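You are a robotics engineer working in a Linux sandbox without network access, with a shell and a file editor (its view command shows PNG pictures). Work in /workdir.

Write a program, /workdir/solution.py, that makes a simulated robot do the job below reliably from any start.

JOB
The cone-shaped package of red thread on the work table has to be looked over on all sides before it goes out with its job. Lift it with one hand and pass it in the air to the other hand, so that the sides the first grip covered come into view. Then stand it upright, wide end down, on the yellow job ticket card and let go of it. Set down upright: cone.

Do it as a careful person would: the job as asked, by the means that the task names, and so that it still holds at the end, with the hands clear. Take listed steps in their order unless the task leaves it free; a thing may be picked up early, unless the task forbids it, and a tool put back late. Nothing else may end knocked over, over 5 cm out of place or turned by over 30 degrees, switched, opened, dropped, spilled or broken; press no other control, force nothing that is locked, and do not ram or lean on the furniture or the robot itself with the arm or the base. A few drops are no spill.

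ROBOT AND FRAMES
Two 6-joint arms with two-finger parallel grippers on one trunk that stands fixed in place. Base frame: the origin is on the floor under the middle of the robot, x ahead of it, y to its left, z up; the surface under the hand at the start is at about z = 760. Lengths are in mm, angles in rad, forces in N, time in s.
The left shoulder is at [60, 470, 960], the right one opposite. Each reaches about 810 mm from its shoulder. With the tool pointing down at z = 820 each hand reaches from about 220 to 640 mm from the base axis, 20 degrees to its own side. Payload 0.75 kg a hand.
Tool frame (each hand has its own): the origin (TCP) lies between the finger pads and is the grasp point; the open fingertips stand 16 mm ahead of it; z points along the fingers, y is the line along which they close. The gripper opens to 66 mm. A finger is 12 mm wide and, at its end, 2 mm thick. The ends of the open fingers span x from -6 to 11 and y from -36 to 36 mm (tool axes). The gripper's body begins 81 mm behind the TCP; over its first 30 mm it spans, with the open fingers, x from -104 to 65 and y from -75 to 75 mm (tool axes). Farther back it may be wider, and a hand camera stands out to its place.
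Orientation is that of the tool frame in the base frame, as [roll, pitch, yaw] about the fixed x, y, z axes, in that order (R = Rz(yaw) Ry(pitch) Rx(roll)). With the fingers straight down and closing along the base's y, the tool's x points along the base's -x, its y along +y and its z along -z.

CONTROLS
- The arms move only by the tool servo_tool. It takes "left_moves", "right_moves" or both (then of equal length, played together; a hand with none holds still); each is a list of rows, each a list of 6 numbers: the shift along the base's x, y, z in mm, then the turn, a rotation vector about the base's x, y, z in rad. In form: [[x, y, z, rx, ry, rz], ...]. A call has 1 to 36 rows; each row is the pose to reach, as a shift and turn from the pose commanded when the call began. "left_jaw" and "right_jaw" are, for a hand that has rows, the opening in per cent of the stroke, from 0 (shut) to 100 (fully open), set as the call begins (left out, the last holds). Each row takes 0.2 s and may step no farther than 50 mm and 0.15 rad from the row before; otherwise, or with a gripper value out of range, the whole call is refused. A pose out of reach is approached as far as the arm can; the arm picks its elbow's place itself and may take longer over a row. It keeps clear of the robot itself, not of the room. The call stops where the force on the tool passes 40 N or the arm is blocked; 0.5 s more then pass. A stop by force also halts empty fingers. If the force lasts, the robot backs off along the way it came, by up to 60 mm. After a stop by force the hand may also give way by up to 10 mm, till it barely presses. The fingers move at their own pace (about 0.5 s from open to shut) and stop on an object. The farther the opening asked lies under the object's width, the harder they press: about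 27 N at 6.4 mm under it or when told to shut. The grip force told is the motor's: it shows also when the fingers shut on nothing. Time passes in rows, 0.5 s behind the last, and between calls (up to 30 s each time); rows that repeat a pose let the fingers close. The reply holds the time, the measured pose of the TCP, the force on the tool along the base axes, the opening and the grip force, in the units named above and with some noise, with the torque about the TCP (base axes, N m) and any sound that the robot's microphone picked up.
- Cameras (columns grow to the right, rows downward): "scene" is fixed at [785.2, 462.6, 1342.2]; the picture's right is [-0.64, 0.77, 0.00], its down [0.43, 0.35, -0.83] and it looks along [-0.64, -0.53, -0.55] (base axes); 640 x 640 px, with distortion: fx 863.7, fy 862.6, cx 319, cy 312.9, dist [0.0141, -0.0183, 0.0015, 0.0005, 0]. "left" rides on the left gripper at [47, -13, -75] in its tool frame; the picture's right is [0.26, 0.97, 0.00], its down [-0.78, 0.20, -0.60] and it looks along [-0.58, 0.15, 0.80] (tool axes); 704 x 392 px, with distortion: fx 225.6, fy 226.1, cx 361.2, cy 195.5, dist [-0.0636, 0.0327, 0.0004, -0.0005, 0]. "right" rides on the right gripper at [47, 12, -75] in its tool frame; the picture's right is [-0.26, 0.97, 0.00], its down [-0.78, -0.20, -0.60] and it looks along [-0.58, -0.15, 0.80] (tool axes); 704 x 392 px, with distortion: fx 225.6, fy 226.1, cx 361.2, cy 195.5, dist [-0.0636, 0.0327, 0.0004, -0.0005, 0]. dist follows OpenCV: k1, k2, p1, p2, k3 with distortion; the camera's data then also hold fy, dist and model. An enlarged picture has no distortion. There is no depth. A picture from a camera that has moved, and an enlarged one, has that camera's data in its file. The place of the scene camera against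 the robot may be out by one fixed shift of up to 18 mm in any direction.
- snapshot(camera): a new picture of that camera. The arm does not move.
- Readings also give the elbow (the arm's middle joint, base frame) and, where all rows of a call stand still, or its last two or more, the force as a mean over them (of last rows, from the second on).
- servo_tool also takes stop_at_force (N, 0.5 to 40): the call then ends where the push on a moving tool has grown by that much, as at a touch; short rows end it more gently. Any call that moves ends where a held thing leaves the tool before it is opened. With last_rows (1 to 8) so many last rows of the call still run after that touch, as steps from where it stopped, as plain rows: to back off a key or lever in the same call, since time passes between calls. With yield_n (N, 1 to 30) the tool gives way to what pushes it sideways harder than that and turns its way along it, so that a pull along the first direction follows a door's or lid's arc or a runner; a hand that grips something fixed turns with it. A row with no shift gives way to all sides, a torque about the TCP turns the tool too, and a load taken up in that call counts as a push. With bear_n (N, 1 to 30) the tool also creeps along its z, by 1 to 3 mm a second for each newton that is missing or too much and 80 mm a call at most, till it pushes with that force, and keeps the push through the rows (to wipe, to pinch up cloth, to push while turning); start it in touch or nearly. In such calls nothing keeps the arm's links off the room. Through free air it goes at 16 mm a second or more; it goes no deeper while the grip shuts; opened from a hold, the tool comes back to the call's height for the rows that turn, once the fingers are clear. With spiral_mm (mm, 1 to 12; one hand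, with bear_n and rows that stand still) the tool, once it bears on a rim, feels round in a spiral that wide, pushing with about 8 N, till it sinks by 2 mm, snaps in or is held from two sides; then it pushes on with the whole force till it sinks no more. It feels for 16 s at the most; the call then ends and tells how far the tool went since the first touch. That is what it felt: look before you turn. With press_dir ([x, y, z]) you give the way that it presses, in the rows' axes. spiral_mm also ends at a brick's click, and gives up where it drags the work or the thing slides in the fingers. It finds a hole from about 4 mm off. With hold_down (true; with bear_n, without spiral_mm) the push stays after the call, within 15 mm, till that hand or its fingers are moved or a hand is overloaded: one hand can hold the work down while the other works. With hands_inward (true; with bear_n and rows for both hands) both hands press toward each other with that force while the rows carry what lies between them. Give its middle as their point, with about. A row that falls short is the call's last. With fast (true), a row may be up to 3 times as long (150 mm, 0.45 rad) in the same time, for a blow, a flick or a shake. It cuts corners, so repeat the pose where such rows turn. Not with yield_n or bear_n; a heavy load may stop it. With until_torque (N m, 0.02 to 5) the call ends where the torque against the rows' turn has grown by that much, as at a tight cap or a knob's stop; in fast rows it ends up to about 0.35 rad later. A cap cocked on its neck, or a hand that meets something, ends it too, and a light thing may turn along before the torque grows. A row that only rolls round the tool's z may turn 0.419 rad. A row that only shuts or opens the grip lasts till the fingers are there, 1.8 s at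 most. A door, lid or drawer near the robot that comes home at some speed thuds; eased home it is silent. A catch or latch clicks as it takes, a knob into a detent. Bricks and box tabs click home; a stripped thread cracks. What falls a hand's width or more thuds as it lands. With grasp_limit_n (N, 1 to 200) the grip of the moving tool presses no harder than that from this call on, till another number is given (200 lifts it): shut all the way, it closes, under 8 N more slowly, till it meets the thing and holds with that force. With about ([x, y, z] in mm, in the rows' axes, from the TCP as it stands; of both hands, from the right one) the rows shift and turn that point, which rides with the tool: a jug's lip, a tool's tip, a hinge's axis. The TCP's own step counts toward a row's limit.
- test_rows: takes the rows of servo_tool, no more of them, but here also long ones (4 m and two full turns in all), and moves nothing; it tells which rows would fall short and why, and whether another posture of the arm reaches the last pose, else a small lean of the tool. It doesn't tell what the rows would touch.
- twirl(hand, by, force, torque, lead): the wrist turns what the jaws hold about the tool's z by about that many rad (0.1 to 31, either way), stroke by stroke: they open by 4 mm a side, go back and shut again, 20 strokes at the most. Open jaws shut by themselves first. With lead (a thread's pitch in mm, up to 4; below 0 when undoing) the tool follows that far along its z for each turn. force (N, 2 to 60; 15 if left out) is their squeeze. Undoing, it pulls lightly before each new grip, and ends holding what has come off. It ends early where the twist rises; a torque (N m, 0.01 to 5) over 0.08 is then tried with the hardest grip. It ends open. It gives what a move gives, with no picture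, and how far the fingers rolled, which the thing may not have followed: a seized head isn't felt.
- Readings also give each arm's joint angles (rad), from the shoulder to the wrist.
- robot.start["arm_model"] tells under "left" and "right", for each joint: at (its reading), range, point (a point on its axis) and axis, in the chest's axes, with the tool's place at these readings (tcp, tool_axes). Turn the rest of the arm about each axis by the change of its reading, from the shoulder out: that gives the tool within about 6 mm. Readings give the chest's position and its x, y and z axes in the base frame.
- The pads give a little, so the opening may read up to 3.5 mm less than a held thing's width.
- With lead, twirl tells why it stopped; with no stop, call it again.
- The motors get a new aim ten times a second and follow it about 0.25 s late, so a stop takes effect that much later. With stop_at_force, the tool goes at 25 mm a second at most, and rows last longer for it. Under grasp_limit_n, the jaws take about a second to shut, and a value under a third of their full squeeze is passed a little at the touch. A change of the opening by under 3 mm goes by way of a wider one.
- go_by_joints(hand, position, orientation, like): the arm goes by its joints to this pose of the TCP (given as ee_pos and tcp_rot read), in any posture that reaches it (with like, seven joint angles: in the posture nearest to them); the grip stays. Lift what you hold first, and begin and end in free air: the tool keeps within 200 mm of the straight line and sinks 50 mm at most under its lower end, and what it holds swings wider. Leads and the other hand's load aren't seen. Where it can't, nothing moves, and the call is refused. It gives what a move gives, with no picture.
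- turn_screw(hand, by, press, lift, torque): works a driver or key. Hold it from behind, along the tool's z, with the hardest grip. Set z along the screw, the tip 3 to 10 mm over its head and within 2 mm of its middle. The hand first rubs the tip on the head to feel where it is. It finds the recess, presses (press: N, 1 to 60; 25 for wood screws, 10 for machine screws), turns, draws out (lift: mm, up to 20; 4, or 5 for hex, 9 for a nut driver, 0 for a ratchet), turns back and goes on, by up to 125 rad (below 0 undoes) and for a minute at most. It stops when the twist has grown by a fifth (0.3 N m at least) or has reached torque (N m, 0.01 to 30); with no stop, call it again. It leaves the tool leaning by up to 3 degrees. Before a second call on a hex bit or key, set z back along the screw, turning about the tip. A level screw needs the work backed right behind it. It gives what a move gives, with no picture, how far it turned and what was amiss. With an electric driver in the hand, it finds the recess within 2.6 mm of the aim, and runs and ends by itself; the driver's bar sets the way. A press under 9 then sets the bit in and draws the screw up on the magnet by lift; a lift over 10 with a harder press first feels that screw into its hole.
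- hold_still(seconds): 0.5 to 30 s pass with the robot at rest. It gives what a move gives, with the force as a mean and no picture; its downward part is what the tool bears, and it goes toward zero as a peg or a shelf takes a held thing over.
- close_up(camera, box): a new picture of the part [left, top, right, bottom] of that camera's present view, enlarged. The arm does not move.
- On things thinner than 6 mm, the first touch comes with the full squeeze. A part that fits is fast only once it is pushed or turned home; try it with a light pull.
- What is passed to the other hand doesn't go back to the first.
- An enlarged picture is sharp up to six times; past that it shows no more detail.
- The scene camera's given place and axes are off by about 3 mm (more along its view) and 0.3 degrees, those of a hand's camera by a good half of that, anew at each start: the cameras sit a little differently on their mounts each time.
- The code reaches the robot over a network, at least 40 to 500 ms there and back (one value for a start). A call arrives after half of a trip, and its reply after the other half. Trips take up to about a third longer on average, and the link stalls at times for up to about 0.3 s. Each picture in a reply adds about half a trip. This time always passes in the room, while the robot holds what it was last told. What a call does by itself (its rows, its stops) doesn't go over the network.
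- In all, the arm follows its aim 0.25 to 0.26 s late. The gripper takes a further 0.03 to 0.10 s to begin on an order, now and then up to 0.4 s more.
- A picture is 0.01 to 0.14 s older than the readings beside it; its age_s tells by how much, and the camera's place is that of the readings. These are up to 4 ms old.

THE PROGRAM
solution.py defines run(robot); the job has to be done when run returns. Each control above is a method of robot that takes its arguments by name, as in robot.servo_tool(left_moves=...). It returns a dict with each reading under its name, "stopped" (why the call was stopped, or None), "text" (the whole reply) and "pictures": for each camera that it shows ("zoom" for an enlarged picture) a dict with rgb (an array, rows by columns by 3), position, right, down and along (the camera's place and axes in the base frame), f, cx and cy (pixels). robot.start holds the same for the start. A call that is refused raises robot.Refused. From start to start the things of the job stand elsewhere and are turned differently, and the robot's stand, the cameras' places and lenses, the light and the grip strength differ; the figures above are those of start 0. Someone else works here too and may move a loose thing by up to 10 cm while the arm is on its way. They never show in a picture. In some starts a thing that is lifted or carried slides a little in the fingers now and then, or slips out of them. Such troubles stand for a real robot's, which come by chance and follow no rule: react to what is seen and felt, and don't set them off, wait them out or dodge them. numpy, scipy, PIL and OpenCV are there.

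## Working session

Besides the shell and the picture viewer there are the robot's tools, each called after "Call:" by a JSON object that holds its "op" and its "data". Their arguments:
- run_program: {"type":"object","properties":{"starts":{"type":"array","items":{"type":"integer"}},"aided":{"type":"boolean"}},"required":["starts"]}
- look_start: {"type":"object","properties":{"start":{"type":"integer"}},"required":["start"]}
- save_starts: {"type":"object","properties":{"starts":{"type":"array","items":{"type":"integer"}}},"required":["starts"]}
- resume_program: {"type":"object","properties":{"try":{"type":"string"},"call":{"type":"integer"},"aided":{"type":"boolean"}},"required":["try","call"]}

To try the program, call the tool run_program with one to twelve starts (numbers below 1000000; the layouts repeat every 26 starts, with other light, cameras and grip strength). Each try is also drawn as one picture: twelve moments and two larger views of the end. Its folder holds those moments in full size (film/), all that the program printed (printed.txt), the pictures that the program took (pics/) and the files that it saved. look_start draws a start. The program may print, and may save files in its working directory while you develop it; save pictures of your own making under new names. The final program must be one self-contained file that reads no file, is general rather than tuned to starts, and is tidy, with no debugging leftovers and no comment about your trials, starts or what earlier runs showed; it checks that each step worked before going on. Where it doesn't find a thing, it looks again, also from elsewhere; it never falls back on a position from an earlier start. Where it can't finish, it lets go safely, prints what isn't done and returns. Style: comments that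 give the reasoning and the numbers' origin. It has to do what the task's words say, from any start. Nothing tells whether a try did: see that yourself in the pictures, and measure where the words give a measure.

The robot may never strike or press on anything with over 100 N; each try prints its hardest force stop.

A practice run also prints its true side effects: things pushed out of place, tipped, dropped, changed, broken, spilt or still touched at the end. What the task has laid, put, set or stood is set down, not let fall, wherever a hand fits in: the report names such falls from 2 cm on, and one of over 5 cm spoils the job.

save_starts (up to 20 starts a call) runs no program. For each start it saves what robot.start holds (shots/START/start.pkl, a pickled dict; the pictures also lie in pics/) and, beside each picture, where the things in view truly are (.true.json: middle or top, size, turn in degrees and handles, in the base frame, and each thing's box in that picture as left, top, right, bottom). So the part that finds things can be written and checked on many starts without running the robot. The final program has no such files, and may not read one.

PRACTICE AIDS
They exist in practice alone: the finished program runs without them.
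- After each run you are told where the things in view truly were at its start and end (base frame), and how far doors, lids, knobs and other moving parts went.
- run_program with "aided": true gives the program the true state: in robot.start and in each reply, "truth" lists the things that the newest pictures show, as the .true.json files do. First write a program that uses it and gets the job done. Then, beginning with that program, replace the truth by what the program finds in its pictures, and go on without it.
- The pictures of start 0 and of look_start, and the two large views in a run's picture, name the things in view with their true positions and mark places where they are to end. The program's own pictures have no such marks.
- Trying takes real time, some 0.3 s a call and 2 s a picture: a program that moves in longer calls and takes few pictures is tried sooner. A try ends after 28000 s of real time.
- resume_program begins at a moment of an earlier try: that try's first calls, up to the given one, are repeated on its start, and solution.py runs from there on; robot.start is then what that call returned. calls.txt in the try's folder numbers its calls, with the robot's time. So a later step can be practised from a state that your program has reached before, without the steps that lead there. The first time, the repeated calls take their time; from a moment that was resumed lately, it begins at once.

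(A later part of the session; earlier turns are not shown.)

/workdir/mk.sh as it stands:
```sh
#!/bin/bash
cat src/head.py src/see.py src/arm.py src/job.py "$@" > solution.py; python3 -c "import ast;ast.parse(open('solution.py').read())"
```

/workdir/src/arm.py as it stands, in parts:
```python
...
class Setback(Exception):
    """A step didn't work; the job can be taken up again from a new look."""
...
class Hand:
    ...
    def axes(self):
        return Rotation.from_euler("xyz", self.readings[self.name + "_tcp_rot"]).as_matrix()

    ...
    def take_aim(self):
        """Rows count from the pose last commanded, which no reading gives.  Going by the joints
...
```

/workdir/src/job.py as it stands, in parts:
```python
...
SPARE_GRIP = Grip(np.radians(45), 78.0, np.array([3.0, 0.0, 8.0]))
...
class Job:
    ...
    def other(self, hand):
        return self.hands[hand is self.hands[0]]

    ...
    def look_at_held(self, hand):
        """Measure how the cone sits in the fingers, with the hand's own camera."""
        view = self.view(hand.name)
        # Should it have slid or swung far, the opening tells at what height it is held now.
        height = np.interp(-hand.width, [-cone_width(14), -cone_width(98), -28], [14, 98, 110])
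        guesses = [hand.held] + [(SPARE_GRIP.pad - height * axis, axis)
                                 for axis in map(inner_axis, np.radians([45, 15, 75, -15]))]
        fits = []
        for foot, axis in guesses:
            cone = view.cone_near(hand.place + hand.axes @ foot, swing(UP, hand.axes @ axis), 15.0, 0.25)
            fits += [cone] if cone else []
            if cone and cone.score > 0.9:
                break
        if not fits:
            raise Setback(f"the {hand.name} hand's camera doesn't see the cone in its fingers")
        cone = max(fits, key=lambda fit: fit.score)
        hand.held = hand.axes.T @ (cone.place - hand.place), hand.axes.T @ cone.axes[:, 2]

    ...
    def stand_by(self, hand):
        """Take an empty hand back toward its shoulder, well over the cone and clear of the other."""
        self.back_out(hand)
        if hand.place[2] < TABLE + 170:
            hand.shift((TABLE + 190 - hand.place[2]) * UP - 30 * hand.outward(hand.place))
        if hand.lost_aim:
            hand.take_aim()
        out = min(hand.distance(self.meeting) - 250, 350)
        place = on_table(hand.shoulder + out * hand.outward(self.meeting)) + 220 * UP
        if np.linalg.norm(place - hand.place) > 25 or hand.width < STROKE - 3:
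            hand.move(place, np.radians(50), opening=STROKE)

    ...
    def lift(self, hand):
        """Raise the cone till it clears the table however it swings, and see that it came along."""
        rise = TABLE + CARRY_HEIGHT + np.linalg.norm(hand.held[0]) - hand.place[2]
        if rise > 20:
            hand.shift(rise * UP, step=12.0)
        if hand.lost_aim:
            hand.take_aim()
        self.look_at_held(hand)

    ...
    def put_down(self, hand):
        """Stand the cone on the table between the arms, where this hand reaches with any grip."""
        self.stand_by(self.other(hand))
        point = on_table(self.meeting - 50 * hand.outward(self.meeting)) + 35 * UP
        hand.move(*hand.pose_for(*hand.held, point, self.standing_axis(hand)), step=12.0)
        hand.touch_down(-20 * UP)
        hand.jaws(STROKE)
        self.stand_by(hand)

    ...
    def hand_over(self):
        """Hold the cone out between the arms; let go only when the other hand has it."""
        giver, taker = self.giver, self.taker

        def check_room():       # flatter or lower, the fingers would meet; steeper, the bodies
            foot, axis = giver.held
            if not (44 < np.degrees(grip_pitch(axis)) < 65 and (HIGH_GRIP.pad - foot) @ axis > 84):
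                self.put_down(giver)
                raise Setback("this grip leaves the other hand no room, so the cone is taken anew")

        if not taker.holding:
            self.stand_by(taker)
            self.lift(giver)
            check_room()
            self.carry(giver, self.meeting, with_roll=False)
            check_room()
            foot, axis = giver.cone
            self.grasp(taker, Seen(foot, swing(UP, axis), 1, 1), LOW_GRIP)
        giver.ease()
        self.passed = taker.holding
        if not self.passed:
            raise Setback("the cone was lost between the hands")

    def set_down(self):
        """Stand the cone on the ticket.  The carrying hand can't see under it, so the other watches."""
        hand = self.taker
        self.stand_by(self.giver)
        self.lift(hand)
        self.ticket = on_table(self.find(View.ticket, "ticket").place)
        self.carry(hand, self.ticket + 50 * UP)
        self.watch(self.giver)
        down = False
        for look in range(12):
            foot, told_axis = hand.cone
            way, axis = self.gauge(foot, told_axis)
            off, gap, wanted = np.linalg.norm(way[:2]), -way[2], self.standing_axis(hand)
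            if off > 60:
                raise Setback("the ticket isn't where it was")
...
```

Call:
{"op": "run_program", "data": {"starts": [16,1,7,12,20,24], "aided": true}}

```text
start 16: the program ran to its end; ended at 107 s after 100 calls; force stops 0; side effects: none; picture: runs/016_start16/film.png
truly, at the start (base frame, mm): cone of thread middle [467.0, -284.0, 818.0], turned -171.0 degrees; job ticket middle [342.0, -211.0, 760.0], turned -165.0 degrees; patch pocket pattern middle [502.0, -410.0, 760.0], turned 49.0 degrees; eraser middle [562.0, -654.0, 766.0], turned 125.0 degrees; steel weighing pan middle [706.0, -552.0, 864.0], turned 45.0 degrees; placket pattern middle [661.0, -293.0, 760.0], turned 42.0 degrees; collar pattern middle [630.0, -220.0, 760.0], turned 46.0 degrees; bench scale middle [738.0, -520.0, 812.0], turned 45.0 degrees
truly, at the end (base frame, mm): cone of thread middle [341.0, -203.0, 819.0], turned -168.0 degrees; job ticket middle [342.0, -202.0, 760.0], turned -166.0 degrees; patch pocket pattern middle [502.0, -410.0, 760.0], turned 49.0 degrees; collar pattern middle [630.0, -220.0, 760.0], turned 46.0 degrees
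truly, parts that move: tare key slides from 0 (shut) to 2 (open) mm: -0 at the start, -0 to -0 on the way, -0 at the end; scale power key slides from 0 (shut) to 2 (open) mm: -0 at the start, -0 to -0 on the way, -0 at the end
Setback: the cone has slipped out of the left hand.
Done: the cone has changed hands in the air and stands on the ticket.

start 1: the program ran to its end; ended at 101 s after 77 calls; force stops 0; side effects: ticket was pushed out of place; picture: runs/016_start1/film.png
truly, at the start (base frame, mm): cone of thread middle [518.0, 41.0, 818.0], turned -123.0 degrees; job ticket middle [473.0, -114.0, 760.0], turned -133.0 degrees; pencil middle [620.0, 658.0, 845.0], turned 90.0 degrees; pen pot middle [620.0, 635.0, 809.0], turned 90.0 degrees; cuff pattern middle [635.0, 820.0, 764.0], turned 99.0 degrees; pattern tray middle [740.0, 825.0, 792.0], turned 90.0 degrees; pattern weight middle [605.0, 500.0, 780.0], turned -150.0 degrees; electric pencil sharpener middle [749.0, 635.0, 807.0], turned 90.0 degrees; patch pocket pattern middle [645.0, 15.0, 760.0], turned 94.0 degrees
truly, at the end (base frame, mm): cone of thread middle [540.0, -120.0, 819.0], turned 36.0 degrees; job ticket middle [542.0, -121.0, 760.0], turned -121.0 degrees; collar pattern middle [601.0, 240.0, 760.0], turned 91.0 degrees; pattern weight middle [610.0, 415.0, 780.0], turned 170.0 degrees
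truly, parts that move: tare key slides from 0 (shut) to 2 (open) mm: -0 at the start, -0 to -0 on the way, -0 at the end; scale power key slides from 0 (shut) to 2 (open) mm: -0 at the start, -0 to -0 on the way, -0 at the end
Setback: the cone has slipped out of the right hand.
Done: the cone has changed hands in the air and stands on the ticket.

start 7: the program ran to its end; ended at 117 s after 92 calls; force stops 0; side effects: none; picture: runs/016_start7/film.png
truly, at the start (base frame, mm): cone of thread middle [586.0, 176.0, 818.0], turned 70.0 degrees; job ticket middle [508.0, -184.0, 760.0], turned 122.0 degrees; collar pattern middle [651.0, 190.0, 760.0], turned 91.0 degrees
truly, at the end (base frame, mm): cone of thread middle [508.0, -179.0, 819.0], turned 22.0 degrees; job ticket middle [511.0, -183.0, 760.0], turned 121.0 degrees; collar pattern middle [651.0, 190.0, 760.0], turned 91.0 degrees
truly, parts that move: tare key slides from 0 (shut) to 2 (open) mm: -0 at the start, -0 to -0 on the way, -0 at the end; scale power key slides from 0 (shut) to 2 (open) mm: -0 at the start, -0 to -0 on the way, -0 at the end
Setback: the cone isn't where it was.
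Setback: the cone has slipped out of the right hand.
Done: the cone has changed hands in the air and stands on the ticket.

start 12: the program ran to its end; ended at 161 s after 118 calls; force stops 0; side effects: none; picture: runs/016_start12/film.png
truly, at the start (base frame, mm): cone of thread middle [484.0, 163.0, 818.0], turned 92.0 degrees; job ticket middle [375.0, -130.0, 760.0], turned 100.0 degrees; collar pattern middle [601.0, 140.0, 760.0], turned 91.0 degrees; pattern weight middle [610.0, 315.0, 780.0], turned 170.0 degrees; pattern weight middle [605.0, 400.0, 780.0], turned -150.0 degrees; patch pocket pattern middle [645.0, -85.0, 760.0], turned 94.0 degrees; placket pattern middle [675.0, 110.0, 760.0], turned 87.0 degrees; pattern weight middle [695.0, 300.0, 780.0], turned 90.0 degrees
truly, at the end (base frame, mm): cone of thread middle [379.0, -130.0, 819.0], turned 82.0 degrees; job ticket middle [376.0, -130.0, 760.0], turned 100.0 degrees; collar pattern middle [601.0, 140.0, 760.0], turned 91.0 degrees; pattern weight middle [610.0, 315.0, 780.0], turned 170.0 degrees; pattern weight middle [605.0, 400.0, 780.0], turned -150.0 degrees; patch pocket pattern middle [645.0, -85.0, 760.0], turned 94.0 degrees
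truly, parts that move: tare key slides from 0 (shut) to 2 (open) mm: -0 at the start, -0 to -0 on the way, -0 at the end; scale power key slides from 0 (shut) to 2 (open) mm: -0 at the start, -0 to -0 on the way, -0 at the end
Setback: the cone has slipped out of the left hand.
Setback: the cone has slipped out of the right hand.
Done: the cone has changed hands in the air and stands on the ticket.

start 20: the program ran to its end; ended at 75 s after 63 calls; force stops 0; side effects: ticket was pushed out of place; picture: runs/016_start20/film.png
truly, at the start (base frame, mm): cone of thread middle [445.0, 98.0, 818.0], turned 31.0 degrees; job ticket middle [550.0, -14.0, 760.0], turned -172.0 degrees; collar pattern middle [651.0, 240.0, 760.0], turned 91.0 degrees; pattern weight middle [660.0, 415.0, 780.0], turned 170.0 degrees
truly, at the end (base frame, mm): cone of thread middle [456.0, -62.0, 819.0], turned 31.0 degrees; job ticket middle [494.0, -56.0, 760.0], turned -167.0 degrees; collar pattern middle [651.0, 240.0, 760.0], turned 91.0 degrees
truly, parts that move: tare key slides from 0 (shut) to 2 (open) mm: -0 at the start, -0 to -0 on the way, -0 at the end; scale power key slides from 0 (shut) to 2 (open) mm: -0 at the start, -0 to -0 on the way, -0 at the end
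Setback: the right hand's camera doesn't see the cone in its fingers.
Setback: the right hand's camera doesn't see the cone in its fingers.
Setback: the right hand's camera doesn't see the cone in its fingers.
Setback: the right hand's camera doesn't see the cone in its fingers.
Setback: the right hand's camera doesn't see the cone in its fingers.
Setback: the right hand's camera doesn't see the cone in its fingers.
Setback: the right hand's camera doesn't see the cone in its fingers.
Setback: the right hand's camera doesn't see the cone in its fingers.
Setback: the right hand's camera doesn't see the cone in its fingers.
Setback: the right hand's camera doesn't see the cone in its fingers.
Setback: the right hand's camera doesn't see the cone in its fingers.
Setback: the right hand's camera doesn't see the cone in its fingers.
Setback: the right hand was stopped: a pose is out of reach.
Not done: standing the cone on the ticket.

start 24: the program ran to its end; ended at 107 s after 99 calls; force stops 0; side effects: none; picture: runs/016_start24/film.png
truly, at the start (base frame, mm): cone of thread middle [429.0, 191.0, 818.0], turned -82.0 degrees; job ticket middle [421.0, -169.0, 760.0], turned -88.0 degrees; collar pattern middle [601.0, 240.0, 760.0], turned 91.0 degrees; patch pocket pattern middle [645.0, 15.0, 760.0], turned 94.0 degrees; placket pattern middle [675.0, 210.0, 760.0], turned 87.0 degrees
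truly, at the end (base frame, mm): cone of thread middle [420.0, -168.0, 819.0], turned -101.0 degrees; job ticket middle [422.0, -169.0, 760.0], turned -88.0 degrees; collar pattern middle [601.0, 240.0, 760.0], turned 91.0 degrees; pattern weight middle [610.0, 415.0, 780.0], turned 170.0 degrees
truly, parts that move: tare key slides from 0 (shut) to 2 (open) mm: -0 at the start, -0 to -0 on the way, -0 at the end; scale power key slides from 0 (shut) to 2 (open) mm: -0 at the start, -0 to -0 on the way, -0 at the end
Setback: the cone has slipped out of the right hand.
Setback: the cone has slipped out of the right hand.
Done: the cone has changed hands in the air and stands on the ticket.
```

```bash
cd /workdir; for s in 20 1; do echo == $s; grep -A45 "INJECT" runs/016_start$s/log.txt | cut -c1-190; done; ls runs/016_start20/pics | grep png
```

```text
== 20
INJECT DROP
 40  47.8 r to [553.  -19.1 868.6] d 102 err [-1.   5.4 14.8] p/r [13.  1.] sag [-8 -7 -1  4] w 23.1 ([536.0, -27.0, 826.0], 20)
 41      near None
 41      near None
 41      near None
 41      near None
 41      near None
PRINT Setback: the right hand's camera doesn't see the cone in its fingers.
 42      near None
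 42      near None
 42      near None
 42      near None
 42      near None
PRINT Setback: the right hand's camera doesn't see the cone in its fingers.
 43      near None
 43      near None
 43      near None
 43      near None
 43      near None
PRINT Setback: the right hand's camera doesn't see the cone in its fingers.
 44      near None
 44      near None
 44      near None
 44      near None
 44      near None
PRINT Setback: the right hand's camera doesn't see the cone in its fingers.
 45      near None
 45      near None
 45      near None
 45      near None
 45      near None
PRINT Setback: the right hand's camera doesn't see the cone in its fingers.
 46      near None
 46      near None
 46      near None
 46      near None
 46      near None
PRINT Setback: the right hand's camera doesn't see the cone in its fingers.
 47      near None
 47      near None
 47      near None
 47      near None
 47      near None
PRINT Setback: the right hand's camera doesn't see the cone in its fingers.
 48      near None
 48      near None
== 1
INJECT DROP
STOPPED stopped in row 6 (right hand): the held thing left the tool; the commanded pose is now the measured one
 39  53.9 r to [ 464.6 -121.8  869.3] d 117 err [-0.1  1.6  6.8] p/r [14.  0.] sag [  1 -24  -2   0] w 0.2 ([517.0, -24.0, 818.0], 0)
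PRINT Setback: the cone has slipped out of the right hand.
 40  55.6 r jaws 11 w 11.2 0.0 ([517.0, -24.0, 818.0], 0)
 41  57.8 r to [ 413.2 -164.1  893.9] d 70 err [ 1.5  3.5 10. ] p/r [13.  0.] sag [  1 -24  -2   0] w 11.2 ([517.0, -24.0, 818.0], 0)
 42  59.1 r to [ 392.1 -180.3  950. ] d 55 err [-1.4  4.8 13.3] p/r [12.  1.] sag [  1 -24  -2   0] w 11.2 ([517.0, -24.0, 818.0], 0)
 44  63.6 r to [ 290.  -206.2  980. ] d 106 err [-1.  -1.   3.9] p/r [49.  0.] sag [  0  -6 -10   7] w 65.8 ([517.0, -24.0, 818.0], 0)
       on table (([520.9, -26.8, 759.7]), ([-88.3,  89.9]), ([520.9, -26.9, 818.2]), (0.93), (0.96)) ([517.0, -24.0, 818.0], 0)
 47  66.8 r to [457.2 -88.  930.6] d 212 err [-0.9 -2.1 -7.9] p/r [46.  0.] sag [  2 -17 -11  -3] w 65.8 ([517.0, -24.0, 818.0], 0)
 48      near [-3.5  3.   3.9] [-1.3  0.7 57.3] 0.96 0.98
 49  69.0 r to [481.5 -56.2 893.1] d 51 err [-1.   0.7 -1.7] p/r [45.  0.] sag [  0 -20 -13   0] w 65.8 ([517.0, -24.0, 818.0], 0)
 50      near [-0.5 -1.   0.7] [-1.5  0.4 57.3] 0.97 0.93
 51  70.9 r to [499.4 -39.3 867.6] d 34 err [0.5 0.4 0.9] p/r [44.  0.] sag [  0 -20  -8  -6] w 65.8 ([517.0, -24.0, 818.0], 0)
 52      near [-0.3 -0.3 -0.2] [-1.5  0.5 57.3] 0.98 0.85
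 53  72.6 r to [511.9 -27.  850. ] d 25 err [ 0.5 -0.7 -1.5] p/r [44. -0.] sag [  1 -23 -10  -1] w 65.8 ([517.0, -24.0, 818.0], 0)
 54      near [-0.5 -0.6 -0.3] [-1.   0.9 57.3] 0.99 0.84
 55  74.6 r jaws 0 w 52.5 32.8 ([519.0, -25.0, 819.0], 0)
 56  76.7 r to [513.6 -26.7 920.1] d 70 err [ 0.8 -0.4 -7.9] p/r [45. -0.] sag [  2 -38  -5  -3] w 52.5 ([519.0, -25.0, 882.0], 1)
 57      near [ 1.2 -0.   0.1] [-0.6  1.1 57.3] 0.99 0.82
       in hand: pad height 75.8 off [-2.  0.  2.] pitch/side [44.3  1.1]
 59  79.7 r to [ 533.3 -127.3  894.9] d 103 err [-2.1 -0.1  1. ] p/r [45.  1.] sag [  0 -32  -9 -10] w 52.5 ([536.0, -125.0, 866.0], 1)
 60      near [0.7 0.2 0.2] [-0.  -0.2 57.3] 0.98 0.82
       in hand: pad height 75.5 off [-2.1 -0.3  2.1] pitch/side [44.7  1.1]
 61  83.1 l to [441.9  -8.2 949.4] d 266 err [  2.3   0.1 -16.1] p/r [51.  0.] sag [  1 -40  14 -23] w 65.9 ([536.0, -126.0, 866.0], 1)
 62      near [ 6.5 10.9 -7.9] [ 4.6 -0.2 57.1] 0.94 0.82
 63      near [-0.9  1.   1.1] [ 4.3  0.3 57.1] 0.96 0.82
       gauge [  5.5   5.1 -46.3] [ 1.  -1.1] true (([  6.,   5., -47.]), 1)
 64  85.3 r to [ 535.3 -121.5  865.2] d 32 err [1.5 1.7 7. ] p/r [43. -0.] sag [  0 -22  -6  -7] w 52.6 ([543.0, -118.0, 842.0], 1)
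 65      near [ 5.2 10.3 -8.9] [ 2.8  0.6 57.2] 0.93 0.81
 66      near [-0.4  1.1  1.5] [ 2.4  1.  57.2] 0.97 0.82
       gauge [ -3.   -2.6 -22.1] [-0.8 -0.4] true (([ -1.,  -3., -23.]), 1)
 67  88.4 r to [ 533.8 -122.4  846.1] d 26 err [-0.   0.5  3.1] p/r [43. -0.] sag [  0 -22  -6  -7] w 52.6 ([540.0, -120.0, 819.0], 0)
 69      near [ 3.   8.5 -9.5] [ 3.2  0.7 57.2] 0.93 0.8
 70      near [-1.1  1.6  2.2] [ 2.6  1.3 57.2] 0.98 0.81
       gauge [ 0.7 -0.4  0.6] [-0.5 -0.1] true (([ 2., -1.,  0.]), 0)
 71  91.7 r jaws 66 w 65.8 0.0 ([540.0, -120.0, 819.0], 0)
 72  93.8 r to [ 492.6 -152.2  896.9] d 69 err [ 0.8  0.4 -0.6] p/r [43. -1.] sag [  0 -26  -5   0] w 65.8 ([540.0, -120.0, 819.0], 0)
 73  95.2 r to [ 469.2 -169.5  950. ] d 61 err [-1.8  0.1  0.2] p/r [42. -1.] sag [ -2 -21 -14   9] w 65.8 ([540.0, -120.0, 819.0], 0)
 74  97.5 r to [ 290.  -206.2  980. ] d 183 err [-0.7  0.1  6.5] p/r [49.  0.] sag [-4 -5 -9 -2] w 65.8 ([540.0, -120.0, 819.0], 0)
 75      near [  2.5   8.5 -10. ] [ 4.   0.7 57.2] 0.94 0.97
 76      near [-0.9  1.5  2.1] [ 3.2  1.4 57.2] 0.98 0.99
       gauge [ 0.6 -0.3  0.8] [-0.  -0.1] true (([ 2., -1.,  0.]), 0)
 77 101.1 l to [290.  206.4 980. ] d 269 err [-3.3  3.3  7.6] p/r [49. -1.] sag [  1  -5   6 -33] w 65.9 ([540.0, -120.0, 819.0], 0)
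PRINT Done: the cone has changed hands in the air and stands on the ticket.
000_left.png
000_right.png
000_scene.png
006_scene.png
007_scene.png
009_left.png
011_left.png
014_left.png
016_left.png
018_left.png
022_left.png
024_left.png
027_right.png
029_right.png
031_right.png
034_right.png
036_right.png
042_right.png
043_scene.png
047_right.png
048_right.png
050_right.png
051_right.png
052_right.png
053_right.png
054_right.png
055_right.png
056_right.png
057_right.png
058_right.png
059_right.png
060_scene.png
062_right.png
```

View /workdir/runs/016_start20/film.png

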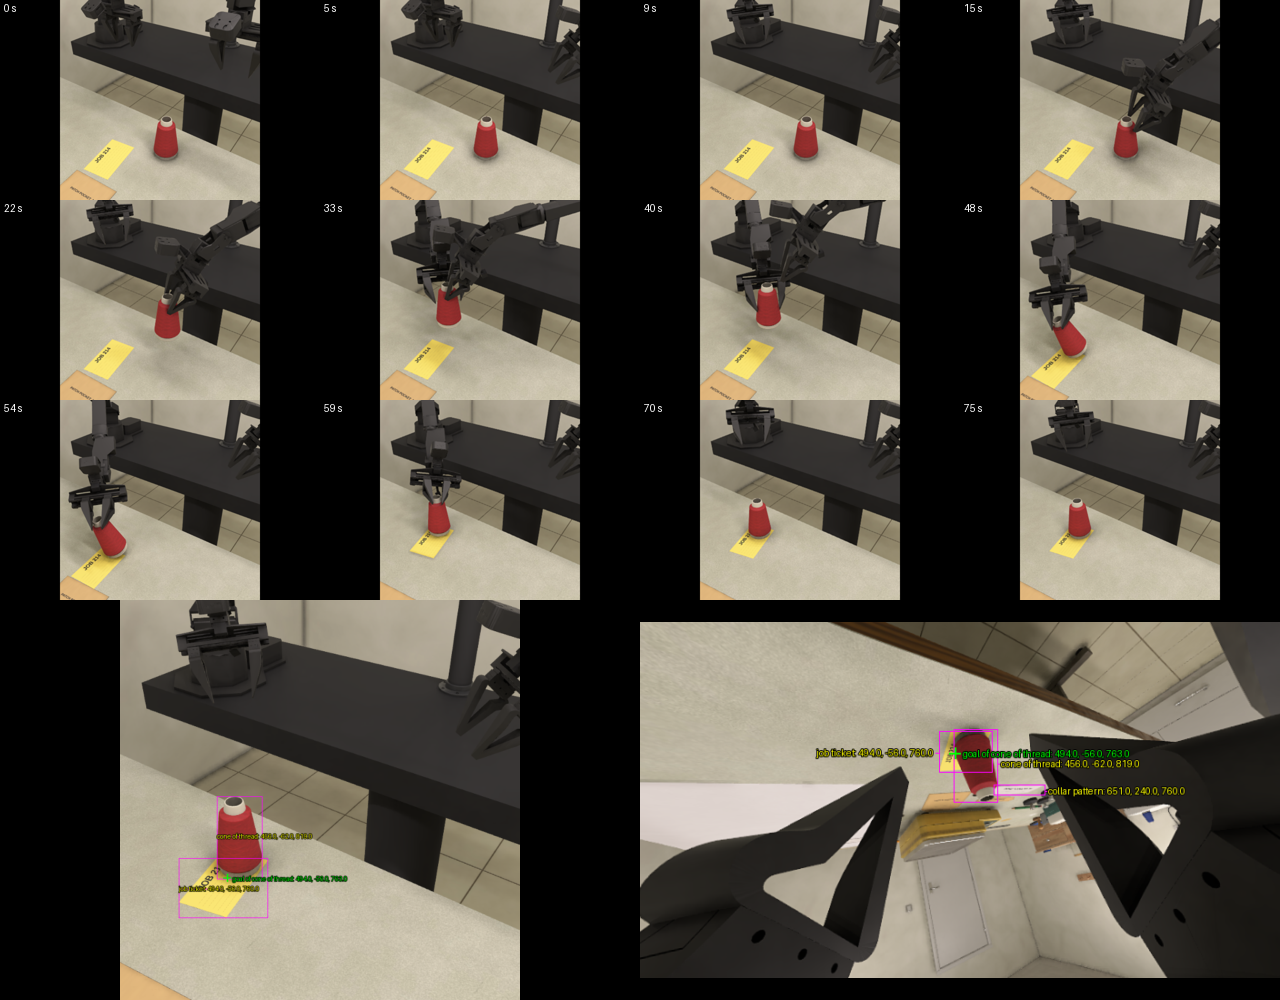

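View /workdir/runs/016_start1/film.png

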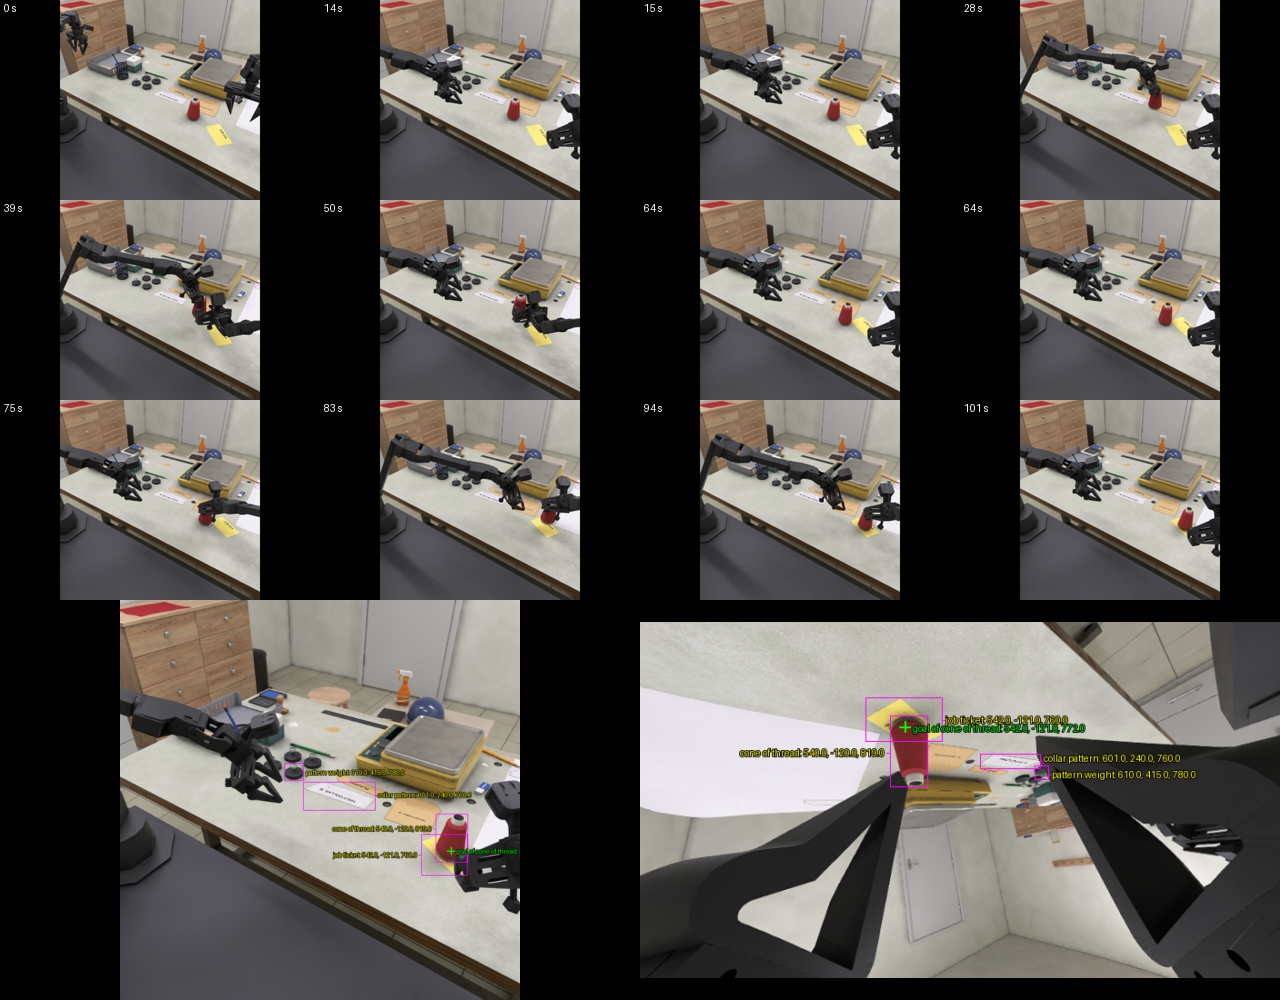

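View /workdir/runs/016_start20/pics/047_right.png

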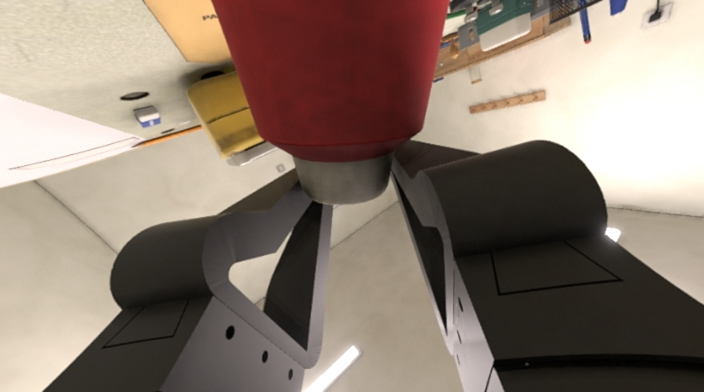

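```bash
cd /workdir; python3 - <<'EOF'
s = open('src/job.py').read()
def rep(a, b, n=1):
    global s
    assert s.count(a) == n, (a, s.count(a))
    s = s.replace(a, b)
rep('''        if not fits:
            raise Setback(f"the {hand.name} hand's camera doesn't see the cone in its fingers")
''', '''        if not fits:            # it can't be steered unseen: stand it down as if it hung upright
            hand.held = SPARE_GRIP.pad - height * hand.axes[2], hand.axes[2]
            self.put_down(hand)
            raise Setback(f"the {hand.name} hand's camera doesn't see the cone in its fingers")
''')
rep('''        """Raise the cone till it clears the table however it swings, and see that it came along."""
''', '''        """Raise the cone till it clears the table however it swings."""
''')
rep('''            hand.take_aim()
        self.look_at_held(hand)

''', '''            hand.take_aim()

''')
rep('''        self.stand_by(self.other(hand))
        point =''', '''        self.stand_by(self.other(hand))
        self.lift(hand)
        point =''')
rep('''            self.lift(giver)
''', '''            self.lift(giver)
            self.look_at_held(giver)
''')
rep('''        self.lift(hand)
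        self.ticket =''', '''        self.lift(hand)
        self.look_at_held(hand)
        self.ticket =''')
open('src/job.py', 'w').write(s)
EOF
./mk.sh src/dev.py src/inj_drop.py; sed -n '/def look_at_held/,/def watch/p;/def lift/,/def choose_meeting/p' src/job.py
```

```text
    def look_at_held(self, hand):
        """Measure how the cone sits in the fingers, with the hand's own camera."""
        view = self.view(hand.name)
        # Should it have slid or swung far, the opening tells at what height it is held now.
        height = np.interp(-hand.width, [-cone_width(14), -cone_width(98), -28], [14, 98, 110])
        guesses = [hand.held] + [(SPARE_GRIP.pad - height * axis, axis)
                                 for axis in map(inner_axis, np.radians([45, 15, 75, -15]))]
        fits = []
        for foot, axis in guesses:
            cone = view.cone_near(hand.place + hand.axes @ foot, swing(UP, hand.axes @ axis), 15.0, 0.25)
            fits += [cone] if cone else []
            if cone and cone.score > 0.9:
                break
        if not fits:            # it can't be steered unseen: stand it down as if it hung upright
            hand.held = SPARE_GRIP.pad - height * hand.axes[2], hand.axes[2]
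            self.put_down(hand)
            raise Setback(f"the {hand.name} hand's camera doesn't see the cone in its fingers")
        cone = max(fits, key=lambda fit: fit.score)
        hand.held = hand.axes.T @ (cone.place - hand.place), hand.axes.T @ cone.axes[:, 2]

    def watch(self, hand, higher=0.0):
    def lift(self, hand):
        """Raise the cone till it clears the table however it swings."""
        rise = TABLE + CARRY_HEIGHT + np.linalg.norm(hand.held[0]) - hand.place[2]
        if rise > 20:
            hand.shift(rise * UP, step=12.0)
        if hand.lost_aim:
            hand.take_aim()

    def standing_axis(self, hand):
        """How the held cone is to be stood: upright, or leaning outward by just enough to keep the
        hand 10 mm off the table.  It rights itself from up to 30 degrees."""
        foot, axis = hand.held
        x, _, z = (UNDERSIDE - foot).T
        lean = max((np.arctan2(x, -z) + np.arcsin(10 / np.hypot(x, z))).max() - grip_pitch(axis), 0.0)
        return np.cos(lean) * UP + np.sin(lean) * hand.outward(hand.place)

    def carry(self, hand, point, with_roll=True):
        """Bring the cone's foot to a point; it may slide in the fingers on the way."""
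        for _ in range(3):
            pose = hand.pose_for(*hand.held, point, self.standing_axis(hand), with_roll)
            if hand.spare_reach(*pose[:2]) < 5:
                self.put_down(hand)
                raise Setback(f"the {hand.name} hand doesn't reach that far with this grip")
            hand.move(*pose, step=15.0)
            self.look_at_held(hand)
            if np.linalg.norm(hand.cone[0] - point) < 15:
                return

    def put_down(self, hand):
        """Stand the cone on the table between the arms, where this hand reaches with any grip."""
        self.stand_by(self.other(hand))
        self.lift(hand)
        point = on_table(self.meeting - 50 * hand.outward(self.meeting)) + 35 * UP
        hand.move(*hand.pose_for(*hand.held, point, self.standing_axis(hand)), step=12.0)
        hand.touch_down(-20 * UP)
        hand.jaws(STROKE)
        self.stand_by(hand)

    # ---- the steps
    def choose_meeting(self, cone):
```

Call:
{"op": "run_program", "data": {"starts": [20,23,10,15,0,9], "aided": true}}

```text
start 20: the program ran to its end; ended at 107 s after 83 calls; force stops 0; side effects: ticket was pushed out of place; picture: runs/017_start20/film.png
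truly, at the start (base frame, mm): cone of thread middle [445.0, 98.0, 818.0], turned 31.0 degrees; job ticket middle [550.0, -14.0, 760.0], turned -172.0 degrees; collar pattern middle [651.0, 240.0, 760.0], turned 91.0 degrees; pattern weight middle [660.0, 415.0, 780.0], turned 170.0 degrees
truly, at the end (base frame, mm): cone of thread middle [492.0, 45.0, 819.0], turned 94.0 degrees; job ticket middle [492.0, 44.0, 760.0], turned -171.0 degrees; collar pattern middle [651.0, 240.0, 760.0], turned 91.0 degrees
truly, parts that move: tare key slides from 0 (shut) to 2 (open) mm: -0 at the start, -0 to -0 on the way, -0 at the end; scale power key slides from 0 (shut) to 2 (open) mm: -0 at the start, -0 to -0 on the way, -0 at the end
Setback: the cone isn't where it was.
Setback: the cone has slipped out of the right hand.
Done: the cone has changed hands in the air and stands on the ticket.

start 23: the program ran to its end; ended at 118 s after 82 calls; force stops 0; side effects: none; picture: runs/017_start23/film.png
truly, at the start (base frame, mm): cone of thread middle [412.0, 145.0, 818.0], turned -121.0 degrees; job ticket middle [450.0, 7.0, 760.0], turned 151.0 degrees; collar pattern middle [601.0, 240.0, 760.0], turned 91.0 degrees; patch pocket pattern middle [645.0, 15.0, 760.0], turned 94.0 degrees; pattern weight middle [610.0, 415.0, 780.0], turned 170.0 degrees; placket pattern middle [675.0, 210.0, 760.0], turned 87.0 degrees; pattern weight middle [695.0, 400.0, 780.0], turned 90.0 degrees
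truly, at the end (base frame, mm): cone of thread middle [431.0, 20.0, 819.0], turned -127.0 degrees; job ticket middle [433.0, 19.0, 760.0], turned 148.0 degrees; collar pattern middle [601.0, 240.0, 760.0], turned 91.0 degrees; pattern weight middle [610.0, 415.0, 780.0], turned 170.0 degrees; placket pattern middle [675.0, 210.0, 760.0], turned 87.0 degrees
truly, parts that move: tare key slides from 0 (shut) to 2 (open) mm: -0 at the start, -0 to -0 on the way, -0 at the end; scale power key slides from 0 (shut) to 2 (open) mm: -0 at the start, -0 to -0 on the way, -0 at the end
Setback: the right hand's camera doesn't see the cone in its fingers.
Done: the cone has changed hands in the air and stands on the ticket.

start 10: the program ran to its end; ended at 105 s after 87 calls; force stops 0; side effects: none; picture: runs/017_start10/film.png
truly, at the start (base frame, mm): cone of thread middle [464.0, 107.0, 818.0], turned -1.0 degrees; job ticket middle [548.0, -15.0, 760.0], turned -97.0 degrees; collar pattern middle [651.0, 240.0, 760.0], turned 91.0 degrees; pattern weight middle [660.0, 415.0, 780.0], turned 170.0 degrees
truly, at the end (base frame, mm): cone of thread middle [539.0, -18.0, 819.0], turned 57.0 degrees; job ticket middle [541.0, -20.0, 760.0], turned -96.0 degrees; collar pattern middle [651.0, 240.0, 760.0], turned 91.0 degrees
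truly, parts that move: tare key slides from 0 (shut) to 2 (open) mm: -0 at the start, -0 to -0 on the way, -0 at the end; scale power key slides from 0 (shut) to 2 (open) mm: -0 at the start, -0 to -0 on the way, -0 at the end
Setback: the cone isn't where it was.
Setback: the cone has slipped out of the right hand.
Done: the cone has changed hands in the air and stands on the ticket.

start 15: the program ran to its end; ended at 91 s after 72 calls; force stops 0; side effects: ticket was pushed out of place; picture: runs/017_start15/film.png
truly, at the start (base frame, mm): cone of thread middle [446.0, 189.0, 818.0], turned -146.0 degrees; job ticket middle [503.0, -18.0, 760.0], turned 119.0 degrees; collar pattern middle [601.0, 240.0, 760.0], turned 91.0 degrees; pattern weight middle [610.0, 415.0, 780.0], turned 170.0 degrees; placket pattern middle [675.0, 210.0, 760.0], turned 87.0 degrees; pattern weight middle [605.0, 500.0, 780.0], turned -150.0 degrees; pattern weight middle [695.0, 400.0, 780.0], turned 90.0 degrees; patch pocket pattern middle [645.0, 15.0, 760.0], turned 94.0 degrees; pattern weight middle [690.0, 480.0, 780.0], turned 130.0 degrees; tare key middle [788.0, 219.0, 815.0], slid to -0.0 (shut 0.0, open 2.0)
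truly, at the end (base frame, mm): cone of thread middle [551.0, -39.0, 819.0], turned -140.0 degrees; job ticket middle [551.0, -40.0, 760.0], turned 115.0 degrees; collar pattern middle [601.0, 240.0, 760.0], turned 91.0 degrees
truly, parts that move: tare key slides from 0 (shut) to 2 (open) mm: -0 at the start, -0 to -0 on the way, -0 at the end; scale power key slides from 0 (shut) to 2 (open) mm: -0 at the start, -0 to -0 on the way, -0 at the end
Setback: the cone isn't where it was.
Done: the cone has changed hands in the air and stands on the ticket.

start 0: the program ran to its end; ended at 152 s after 124 calls; force stops 0; side effects: none; picture: runs/017_start0/film.png
truly, at the start (base frame, mm): cone of thread middle [456.0, 152.0, 818.0], turned -16.0 degrees; job ticket middle [408.0, 27.0, 760.0], turned -167.0 degrees; collar pattern middle [651.0, 290.0, 760.0], turned 91.0 degrees; pattern weight middle [660.0, 465.0, 780.0], turned 170.0 degrees; placket pattern middle [725.0, 260.0, 760.0], turned 87.0 degrees; patch pocket pattern middle [695.0, 65.0, 760.0], turned 94.0 degrees
truly, at the end (base frame, mm): cone of thread middle [371.0, 45.0, 819.0], turned -32.0 degrees; job ticket middle [372.0, 45.0, 760.0], turned -179.0 degrees; collar pattern middle [651.0, 290.0, 760.0], turned 91.0 degrees
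truly, parts that move: tare key slides from 0 (shut) to 2 (open) mm: -0 at the start, -0 to -0 on the way, -0 at the end
Setback: the right hand's camera doesn't see the cone in its fingers.
Setback: the cone has slipped out of the right hand.
Setback: the cone has slipped out of the right hand.
Done: the cone has changed hands in the air and stands on the ticket.

start 9: the program ran to its end; ended at 188 s after 126 calls; force stops 2, the hardest at 40 N; side effects: ticket was pushed out of place; picture: runs/017_start9/film.png
truly, at the start (base frame, mm): cone of thread middle [403.0, 112.0, 818.0], turned -120.0 degrees; job ticket middle [518.0, -32.0, 761.0], turned -168.0 degrees; collar pattern middle [601.0, 240.0, 760.0], turned 91.0 degrees; placket pattern middle [675.0, 210.0, 760.0], turned 87.0 degrees; patch pocket pattern middle [645.0, 15.0, 760.0], turned 94.0 degrees; pattern weight middle [610.0, 415.0, 780.0], turned 170.0 degrees; tare key middle [788.0, 220.0, 815.0], slid to -0.0 (shut 0.0, open 2.0); pattern weight middle [695.0, 400.0, 780.0], turned 90.0 degrees
truly, at the end (base frame, mm): cone of thread middle [481.0, 8.0, 819.0], turned -52.0 degrees; job ticket middle [482.0, 5.0, 760.0], turned -169.0 degrees; collar pattern middle [601.0, 240.0, 760.0], turned 91.0 degrees; pattern weight middle [610.0, 415.0, 780.0], turned 170.0 degrees; placket pattern middle [675.0, 210.0, 760.0], turned 87.0 degrees
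truly, parts that move: tare key slides from 0 (shut) to 2 (open) mm: -0 at the start, -0 to -0 on the way, -0 at the end; scale power key slides from 0 (shut) to 2 (open) mm: -0 at the start, -0 to -0 on the way, -0 at the end
Setback: the cone has slipped out of the right hand.
Setback: the right hand was stopped: stopped in row 3 (right hand): the force on the tool passed its limit at 40 N (the readings are from after the stop); the commanded pose is now the measured one.
Setback: the right hand was stopped: stopped in row 3 (right hand): the force on the tool passed its limit at 40 N (the readings are from after the stop); the commanded pose is now the measured one.
Done: the cone has changed hands in the air and stands on the ticket.
```

```bash
cd /workdir; for s in 9; do echo == $s; grep -A95 "INJECT" runs/017_start$s/log.txt | cut -c1-200; done
```

```text
== 9
INJECT DROP
 38  55.0 r to [524.4 -34.4 868.2] d 77 err [ 4.6 -1.  11.4] p/r [13. -1.] sag [  0 -26  -5   3] w 10.7 ([515.0, -33.0, 825.0], 39)
PRINT Setback: the cone has slipped out of the right hand.
 39  56.9 r jaws 22 w 21.5 0.1 ([518.0, -34.0, 788.0], 97)
 40  59.1 r to [478.1 -81.4 889.7] d 70 err [ 0.2  0.2 -2.2] p/r [15. -1.] sag [  0 -26  -1 -14] w 21.5 ([518.0, -34.0, 788.0], 97)
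 41  60.7 r to [ 456.3 -101.6  950. ] d 69 err [-2.5 -0.7  1.9] p/r [14. -1.] sag [ -2 -21 -13   4] w 21.5 ([518.0, -34.0, 788.0], 97)
 42  64.4 r to [ 290.  -206.3  980. ] d 196 err [-0.4 -0.   5.2] p/r [49.  0.] sag [ -3  -6 -14   6] w 66.1 ([518.0, -34.0, 788.0], 97)
       on table (([480.5,   7.4, 789.6]), ([-41.4,  -9. ]), ([523.8, -30.8, 780.5]), (0.94), (0.98)) ([518.0, -34.0, 788.0], 97)
 44  70.3 r to [514.1 -69.1 908.1] d 274 err [ 1.3 -1.1 -9.1] p/r [75. 86.] sag [  0 -28   0  -2] w 66.1 ([518.0, -34.0, 788.0], 97)
 45      near [ -0.9  -7.5 -13.4] [ 42.3 -38.4  -4.6] 0.96 0.96
 46  72.9 r to [524.8 -67.1 844.8] d 55 err [-2.8 -1.4 -1.7] p/r [75. 85.] sag [ -2 -26  -8  -8] w 66.1 ([518.0, -34.0, 788.0], 97)
 47      near [-1.7  1.8  1.5] [ 42.6 -37.9  -5.5] 0.97 0.73
 48  75.2 r to [531.2 -58.  809.6] d 36 err [ 2.3 -0.3  1.7] p/r [74. 85.] sag [  1 -25  -5  -6] w 66.1 ([518.0, -34.0, 788.0], 97)
 49      near [-1.5  1.9  1.2] [ 42.7 -37.8  -5.4] 0.98 0.53
 50  76.9 r to [529.9 -56.  810.9] d 4 err [1.2 0.9 0.3] p/r [74. 85.] sag [  1 -26  -3   0] w 66.1 ([518.0, -34.0, 788.0], 97)
 51      near [ 0.6 -0.4  0.2] [ 42.6 -37.8  -5.8] 0.98 0.67
 52  79.0 r to [535.6 -51.8 786.6] d 25 err [-0.1 -0.9 -0.3] p/r [74. 85.] sag [  2 -27   0  -6] w 66.1 ([518.0, -34.0, 788.0], 97)
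 53      near [-0.7  1.3  0.9] [ 42.6 -37.9  -5.8] 0.97 0.33
 54  81.4 r jaws 0 w 50.3 20.5 ([518.0, -34.0, 788.0], 98)
 55  84.6 r to [535.9 -52.  917.2] d 130 err [ -2.4  -0.6 -18.6] p/r [75. 85.] sag [  1 -35 -44  24] w 50.3 ([514.0, -35.0, 900.0], 98)
 56      near [-0.1  0.2 -0.1] [ 42.5 -37.9  -5.8] 0.97 0.33
       in hand: pad height 80.4 off [1.  0.3 7.5] pitch/side [-7.4  0.1]
 58  88.7 l to [ 304.2  178.9 1050. ] d 71 err [ 1.9 -1.4 -1.4] p/r [75.  0.] sag [  0 -14 -11   8] w 66.0 ([515.0, -35.0, 902.0], 98)
 61  92.1 l to [ 404.3  309.4 1050. ] d 164 err [-0.7  0.2  1. ] p/r [76.  0.] sag [  0 -17  -3  -6] w 66.0 ([515.0, -35.0, 909.0], 98)
 64  96.5 l to [ 177.3  108.6 1050. ] d 302 err [-1.7 -1.1  0.3] p/r [75. -1.] sag [  6 -18  -2  -5] w 66.0 ([516.0, -35.0, 910.0], 97)
 67 101.8 l to [ 438.5  503.1 1050. ] d 474 err [-0.1  0.9 -0.4] p/r [75.  0.] sag [  3 -15  -6   1] w 66.0 ([516.0, -34.0, 910.0], 97)
 70 106.2 l to [290.  206.3 980. ] d 339 err [-1.   2.8 -0.2] p/r [51.  0.] sag [  0  -9  -8 -13] w 66.0 ([516.0, -34.0, 910.0], 97)
STOPPED stopped in row 3 (right hand): the force on the tool passed its limit at 40 N (the readings are from after the stop); the commanded pose is now the measured one
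 71 107.6 r to [467.2  -6.3 892.4] d 83 err [ 66.7 -45.9  12.5] p/r [74. 83.] sag [  1 -35 -44  24] w 50.3 ([514.0, -35.0, 906.0], 96)
PRINT Setback: the right hand was stopped: stopped in row 3 (right hand): the force on the tool passed its limit at 40 N (the readings are from after the stop); the commanded pose is now the measured 
 73      near [ 0.2  0.4 -0.8] [ 43.6 -37.   -4.5] 0.97 0.33
       in hand: pad height 80.3 off [0.9 0.4 7.3] pitch/side [-6.7  0.1]
 75 112.4 l to [ 304.2  178.9 1050. ] d 78 err [ 1.8 -1.2  3.2] p/r [74. -0.] sag [-2 -4 -5 -3] w 66.0 ([515.0, -35.0, 914.0], 96)
 78 115.8 l to [ 404.3  309.4 1050. ] d 164 err [ 3.4 -0.1  0.2] p/r [75.  1.] sag [ -5 -14   6  -4] w 66.0 ([515.0, -34.0, 915.0], 96)
 81 120.0 l to [ 177.3  108.6 1050. ] d 305 err [-4.7  4.3  3.2] p/r [75. -1.] sag [  3   6  -5 -11] w 66.0 ([515.0, -34.0, 916.0], 96)
 84 125.3 l to [ 438.5  503.1 1050. ] d 472 err [ 2.2  2.4 -2.3] p/r [75.  0.] sag [-2 -4 -1 -7] w 66.0 ([515.0, -34.0, 917.0], 96)
 87 129.9 l to [290.  206.3 980. ] d 341 err [-2.   0.6 -1.6] p/r [50. -0.] sag [ 1 -2 -6 -9] w 66.0 ([515.0, -34.0, 918.0], 96)
STOPPED stopped in row 3 (right hand): the force on the tool passed its limit at 40 N (the readings are from after the stop); the commanded pose is now the measured one
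 88 131.1 r to [465.9  -7.1 892.4] d 85 err [ 66.1 -43.   27. ] p/r [72. 81.] sag [  1 -35 -44  24] w 50.3 ([512.0, -34.0, 920.0], 94)
PRINT Setback: the right hand was stopped: stopped in row 3 (right hand): the force on the tool passed its limit at 40 N (the readings are from after the stop); the commanded pose is now the measured 
 90      near [ 0.3  0.3 -0.2] [ 45.2 -35.2  -2.4] 0.97 0.33
       in hand: pad height 80.2 off [0.6 0.9 6.3] pitch/side [-5.7  0.1]
 92 136.2 l to [ 304.2  178.9 1050. ] d 78 err [ 3.2 -2.4  5.2] p/r [74.  0.] sag [-2 -2  7 -4] w 66.0 ([513.0, -33.0, 929.0], 94)
 95 139.6 l to [ 404.3  309.4 1050. ] d 164 err [ 0.9 -0.3  0.2] p/r [75.  0.] sag [ -2  -8  15 -10] w 66.0 ([513.0, -33.0, 930.0], 94)
 98 143.8 l to [ 177.3  108.6 1050. ] d 303 err [-0.7  0.3 -0.7] p/r [75. -0.] sag [ 0 -5 10 -6] w 66.0 ([513.0, -33.0, 931.0], 94)
101 149.2 l to [ 438.5  503.1 1050. ] d 473 err [ 1.5 -1.8 -2.4] p/r [75. -0.] sag [ 5 -9  5  5] w 66.0 ([513.0, -33.0, 931.0], 94)
104 153.6 l to [290.  206.3 980. ] d 337 err [-2.2  4.8  3.3] p/r [50. -0.] sag [  0  13   2 -19] w 66.0 ([513.0, -33.0, 931.0], 94)
106 160.5 r to [466.1  -7.8 892.4] d 87 err [ 6.5  7.9 14. ] p/r [-5.  1.] sag [  0 -23  -6 -14] w 49.1 ([489.0, -9.0, 882.0], 3)
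107      near [ 5.5  3.  -4. ] [-0.6 -0.9 57.3] 0.92 0.23
       in hand: pad height 84.1 off [ 0.5 -0.9  8.9] pitch/side [-3.5  0.4]
108 162.4 r to [461.1 -10.3 896.5] d 18 err [ 0.4  0.2 -4. ] p/r [-3.  0.] sag [  0 -33  -1 -11] w 49.1 ([478.0, -19.0, 868.0], 2)
109      near [-0.1 -0.3 -0.3] [-0.1  0.1 57.3] 0.93 0.24
       in hand: pad height 84.5 off [ 0.5 -0.9  8.5] pitch/side [-3.4  0.5]
110 165.0 l to [369.6 109.7 949.4] d 134 err [ 0.8 -1.5 -6.8] p/r [49. -0.] sag [ 1 -3 -3  4] w 66.0 ([478.0, -19.0, 868.0], 2)
111      near [12.8 -9.1  5.7] [ 0.7  0.4 57.3] 0.94 0.82
112      near [-0.3  0.5  0.8] [ 0.   1.  57.3] 0.97 0.83
       gauge [ -0.1  23.8 -47.9] [-1.3 -1.1] true (([  3.,  23., -49.]), 2)
113 167.9 r to [463.3  15.  860. ] d 41 err [-0.1 -1.4  4.7] p/r [-2.  0.] sag [  2 -25  -8   0] w 49.1 ([479.0, 5.0, 840.0], 1)
114      near [11.6 -9.4  4.6] [ 1.2  1.3 57.3] 0.95 0.81
115      near [-0.5  1.   1.3] [ 0.6  1.7 57.3] 0.97 0.81
       gauge [  0.1  -0.4 -20.3] [-0.9 -0.2] true (([  2.,  -1., -21.]), 1)
116 171.4 r to [463.3  13.2 840.4] d 24 err [1.2 2.5 3.1] p/r [-3.  0.] sag [  2 -25  -8   0] w 49.1 ([481.0, 7.0, 819.0], 1)
118      near [  9.8 -10.7   4.9] [ 1.1  1.9 57.3] 0.95 0.79
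119      near [-0.2  1.2  1.1] [ 0.7  2.  57.3] 0.98 0.8
       gauge [-0.2 -2.   0.3] [-0.7 -0.1] true (([ 1., -3.,  0.]), 0)
120 175.8 r jaws 66 w 65.9 0.0 ([481.0, 8.0, 819.0], 0)
121 178.2 r to [420.2 -37.5 861.5] d 72 err [-0.3  0.8 -1.3] p/r [-3.  1.] sag [  0 -26  -7  -6] w 65.9 ([481.0, 8.0, 819.0], 0)
122 180.0 r to [400.7 -59.8 950. ] d 94 err [0.5 0.4 4. ] p/r [-3.  1.] sag [  1 -23  -4   0] w 65.9 ([481.0, 8.0, 819.0], 0)
123 184.4 r to [ 290.  -206.3  980. ] d 186 err [-0.6 -0.8  5.6] p/r [49. -0.] sag [ 1 -4 -8  3] w 65.9 ([481.0, 8.0, 819.0], 0)
124      near [ 10.3 -10.4   4.4] [ 1.4  2.1 57.2] 0.95 0.98
125      near [-0.5  1.   1.1] [ 1.   2.3 57.2] 0.98 0.99
       gauge [-0.4 -2.   1. ] [-0.4  0.3] true (([ 1., -3.,  0.]), 0)
126 187.8 l to [290.  206.3 980. ] d 134 err [0.9 0.3 4.3] p/r [49.  0.] sag [-1  6 -1  3] w 66.0 ([481.0, 8.0, 819.0], 0)
PRINT Done: the cone has changed hands in the air and stands on the ticket.
```

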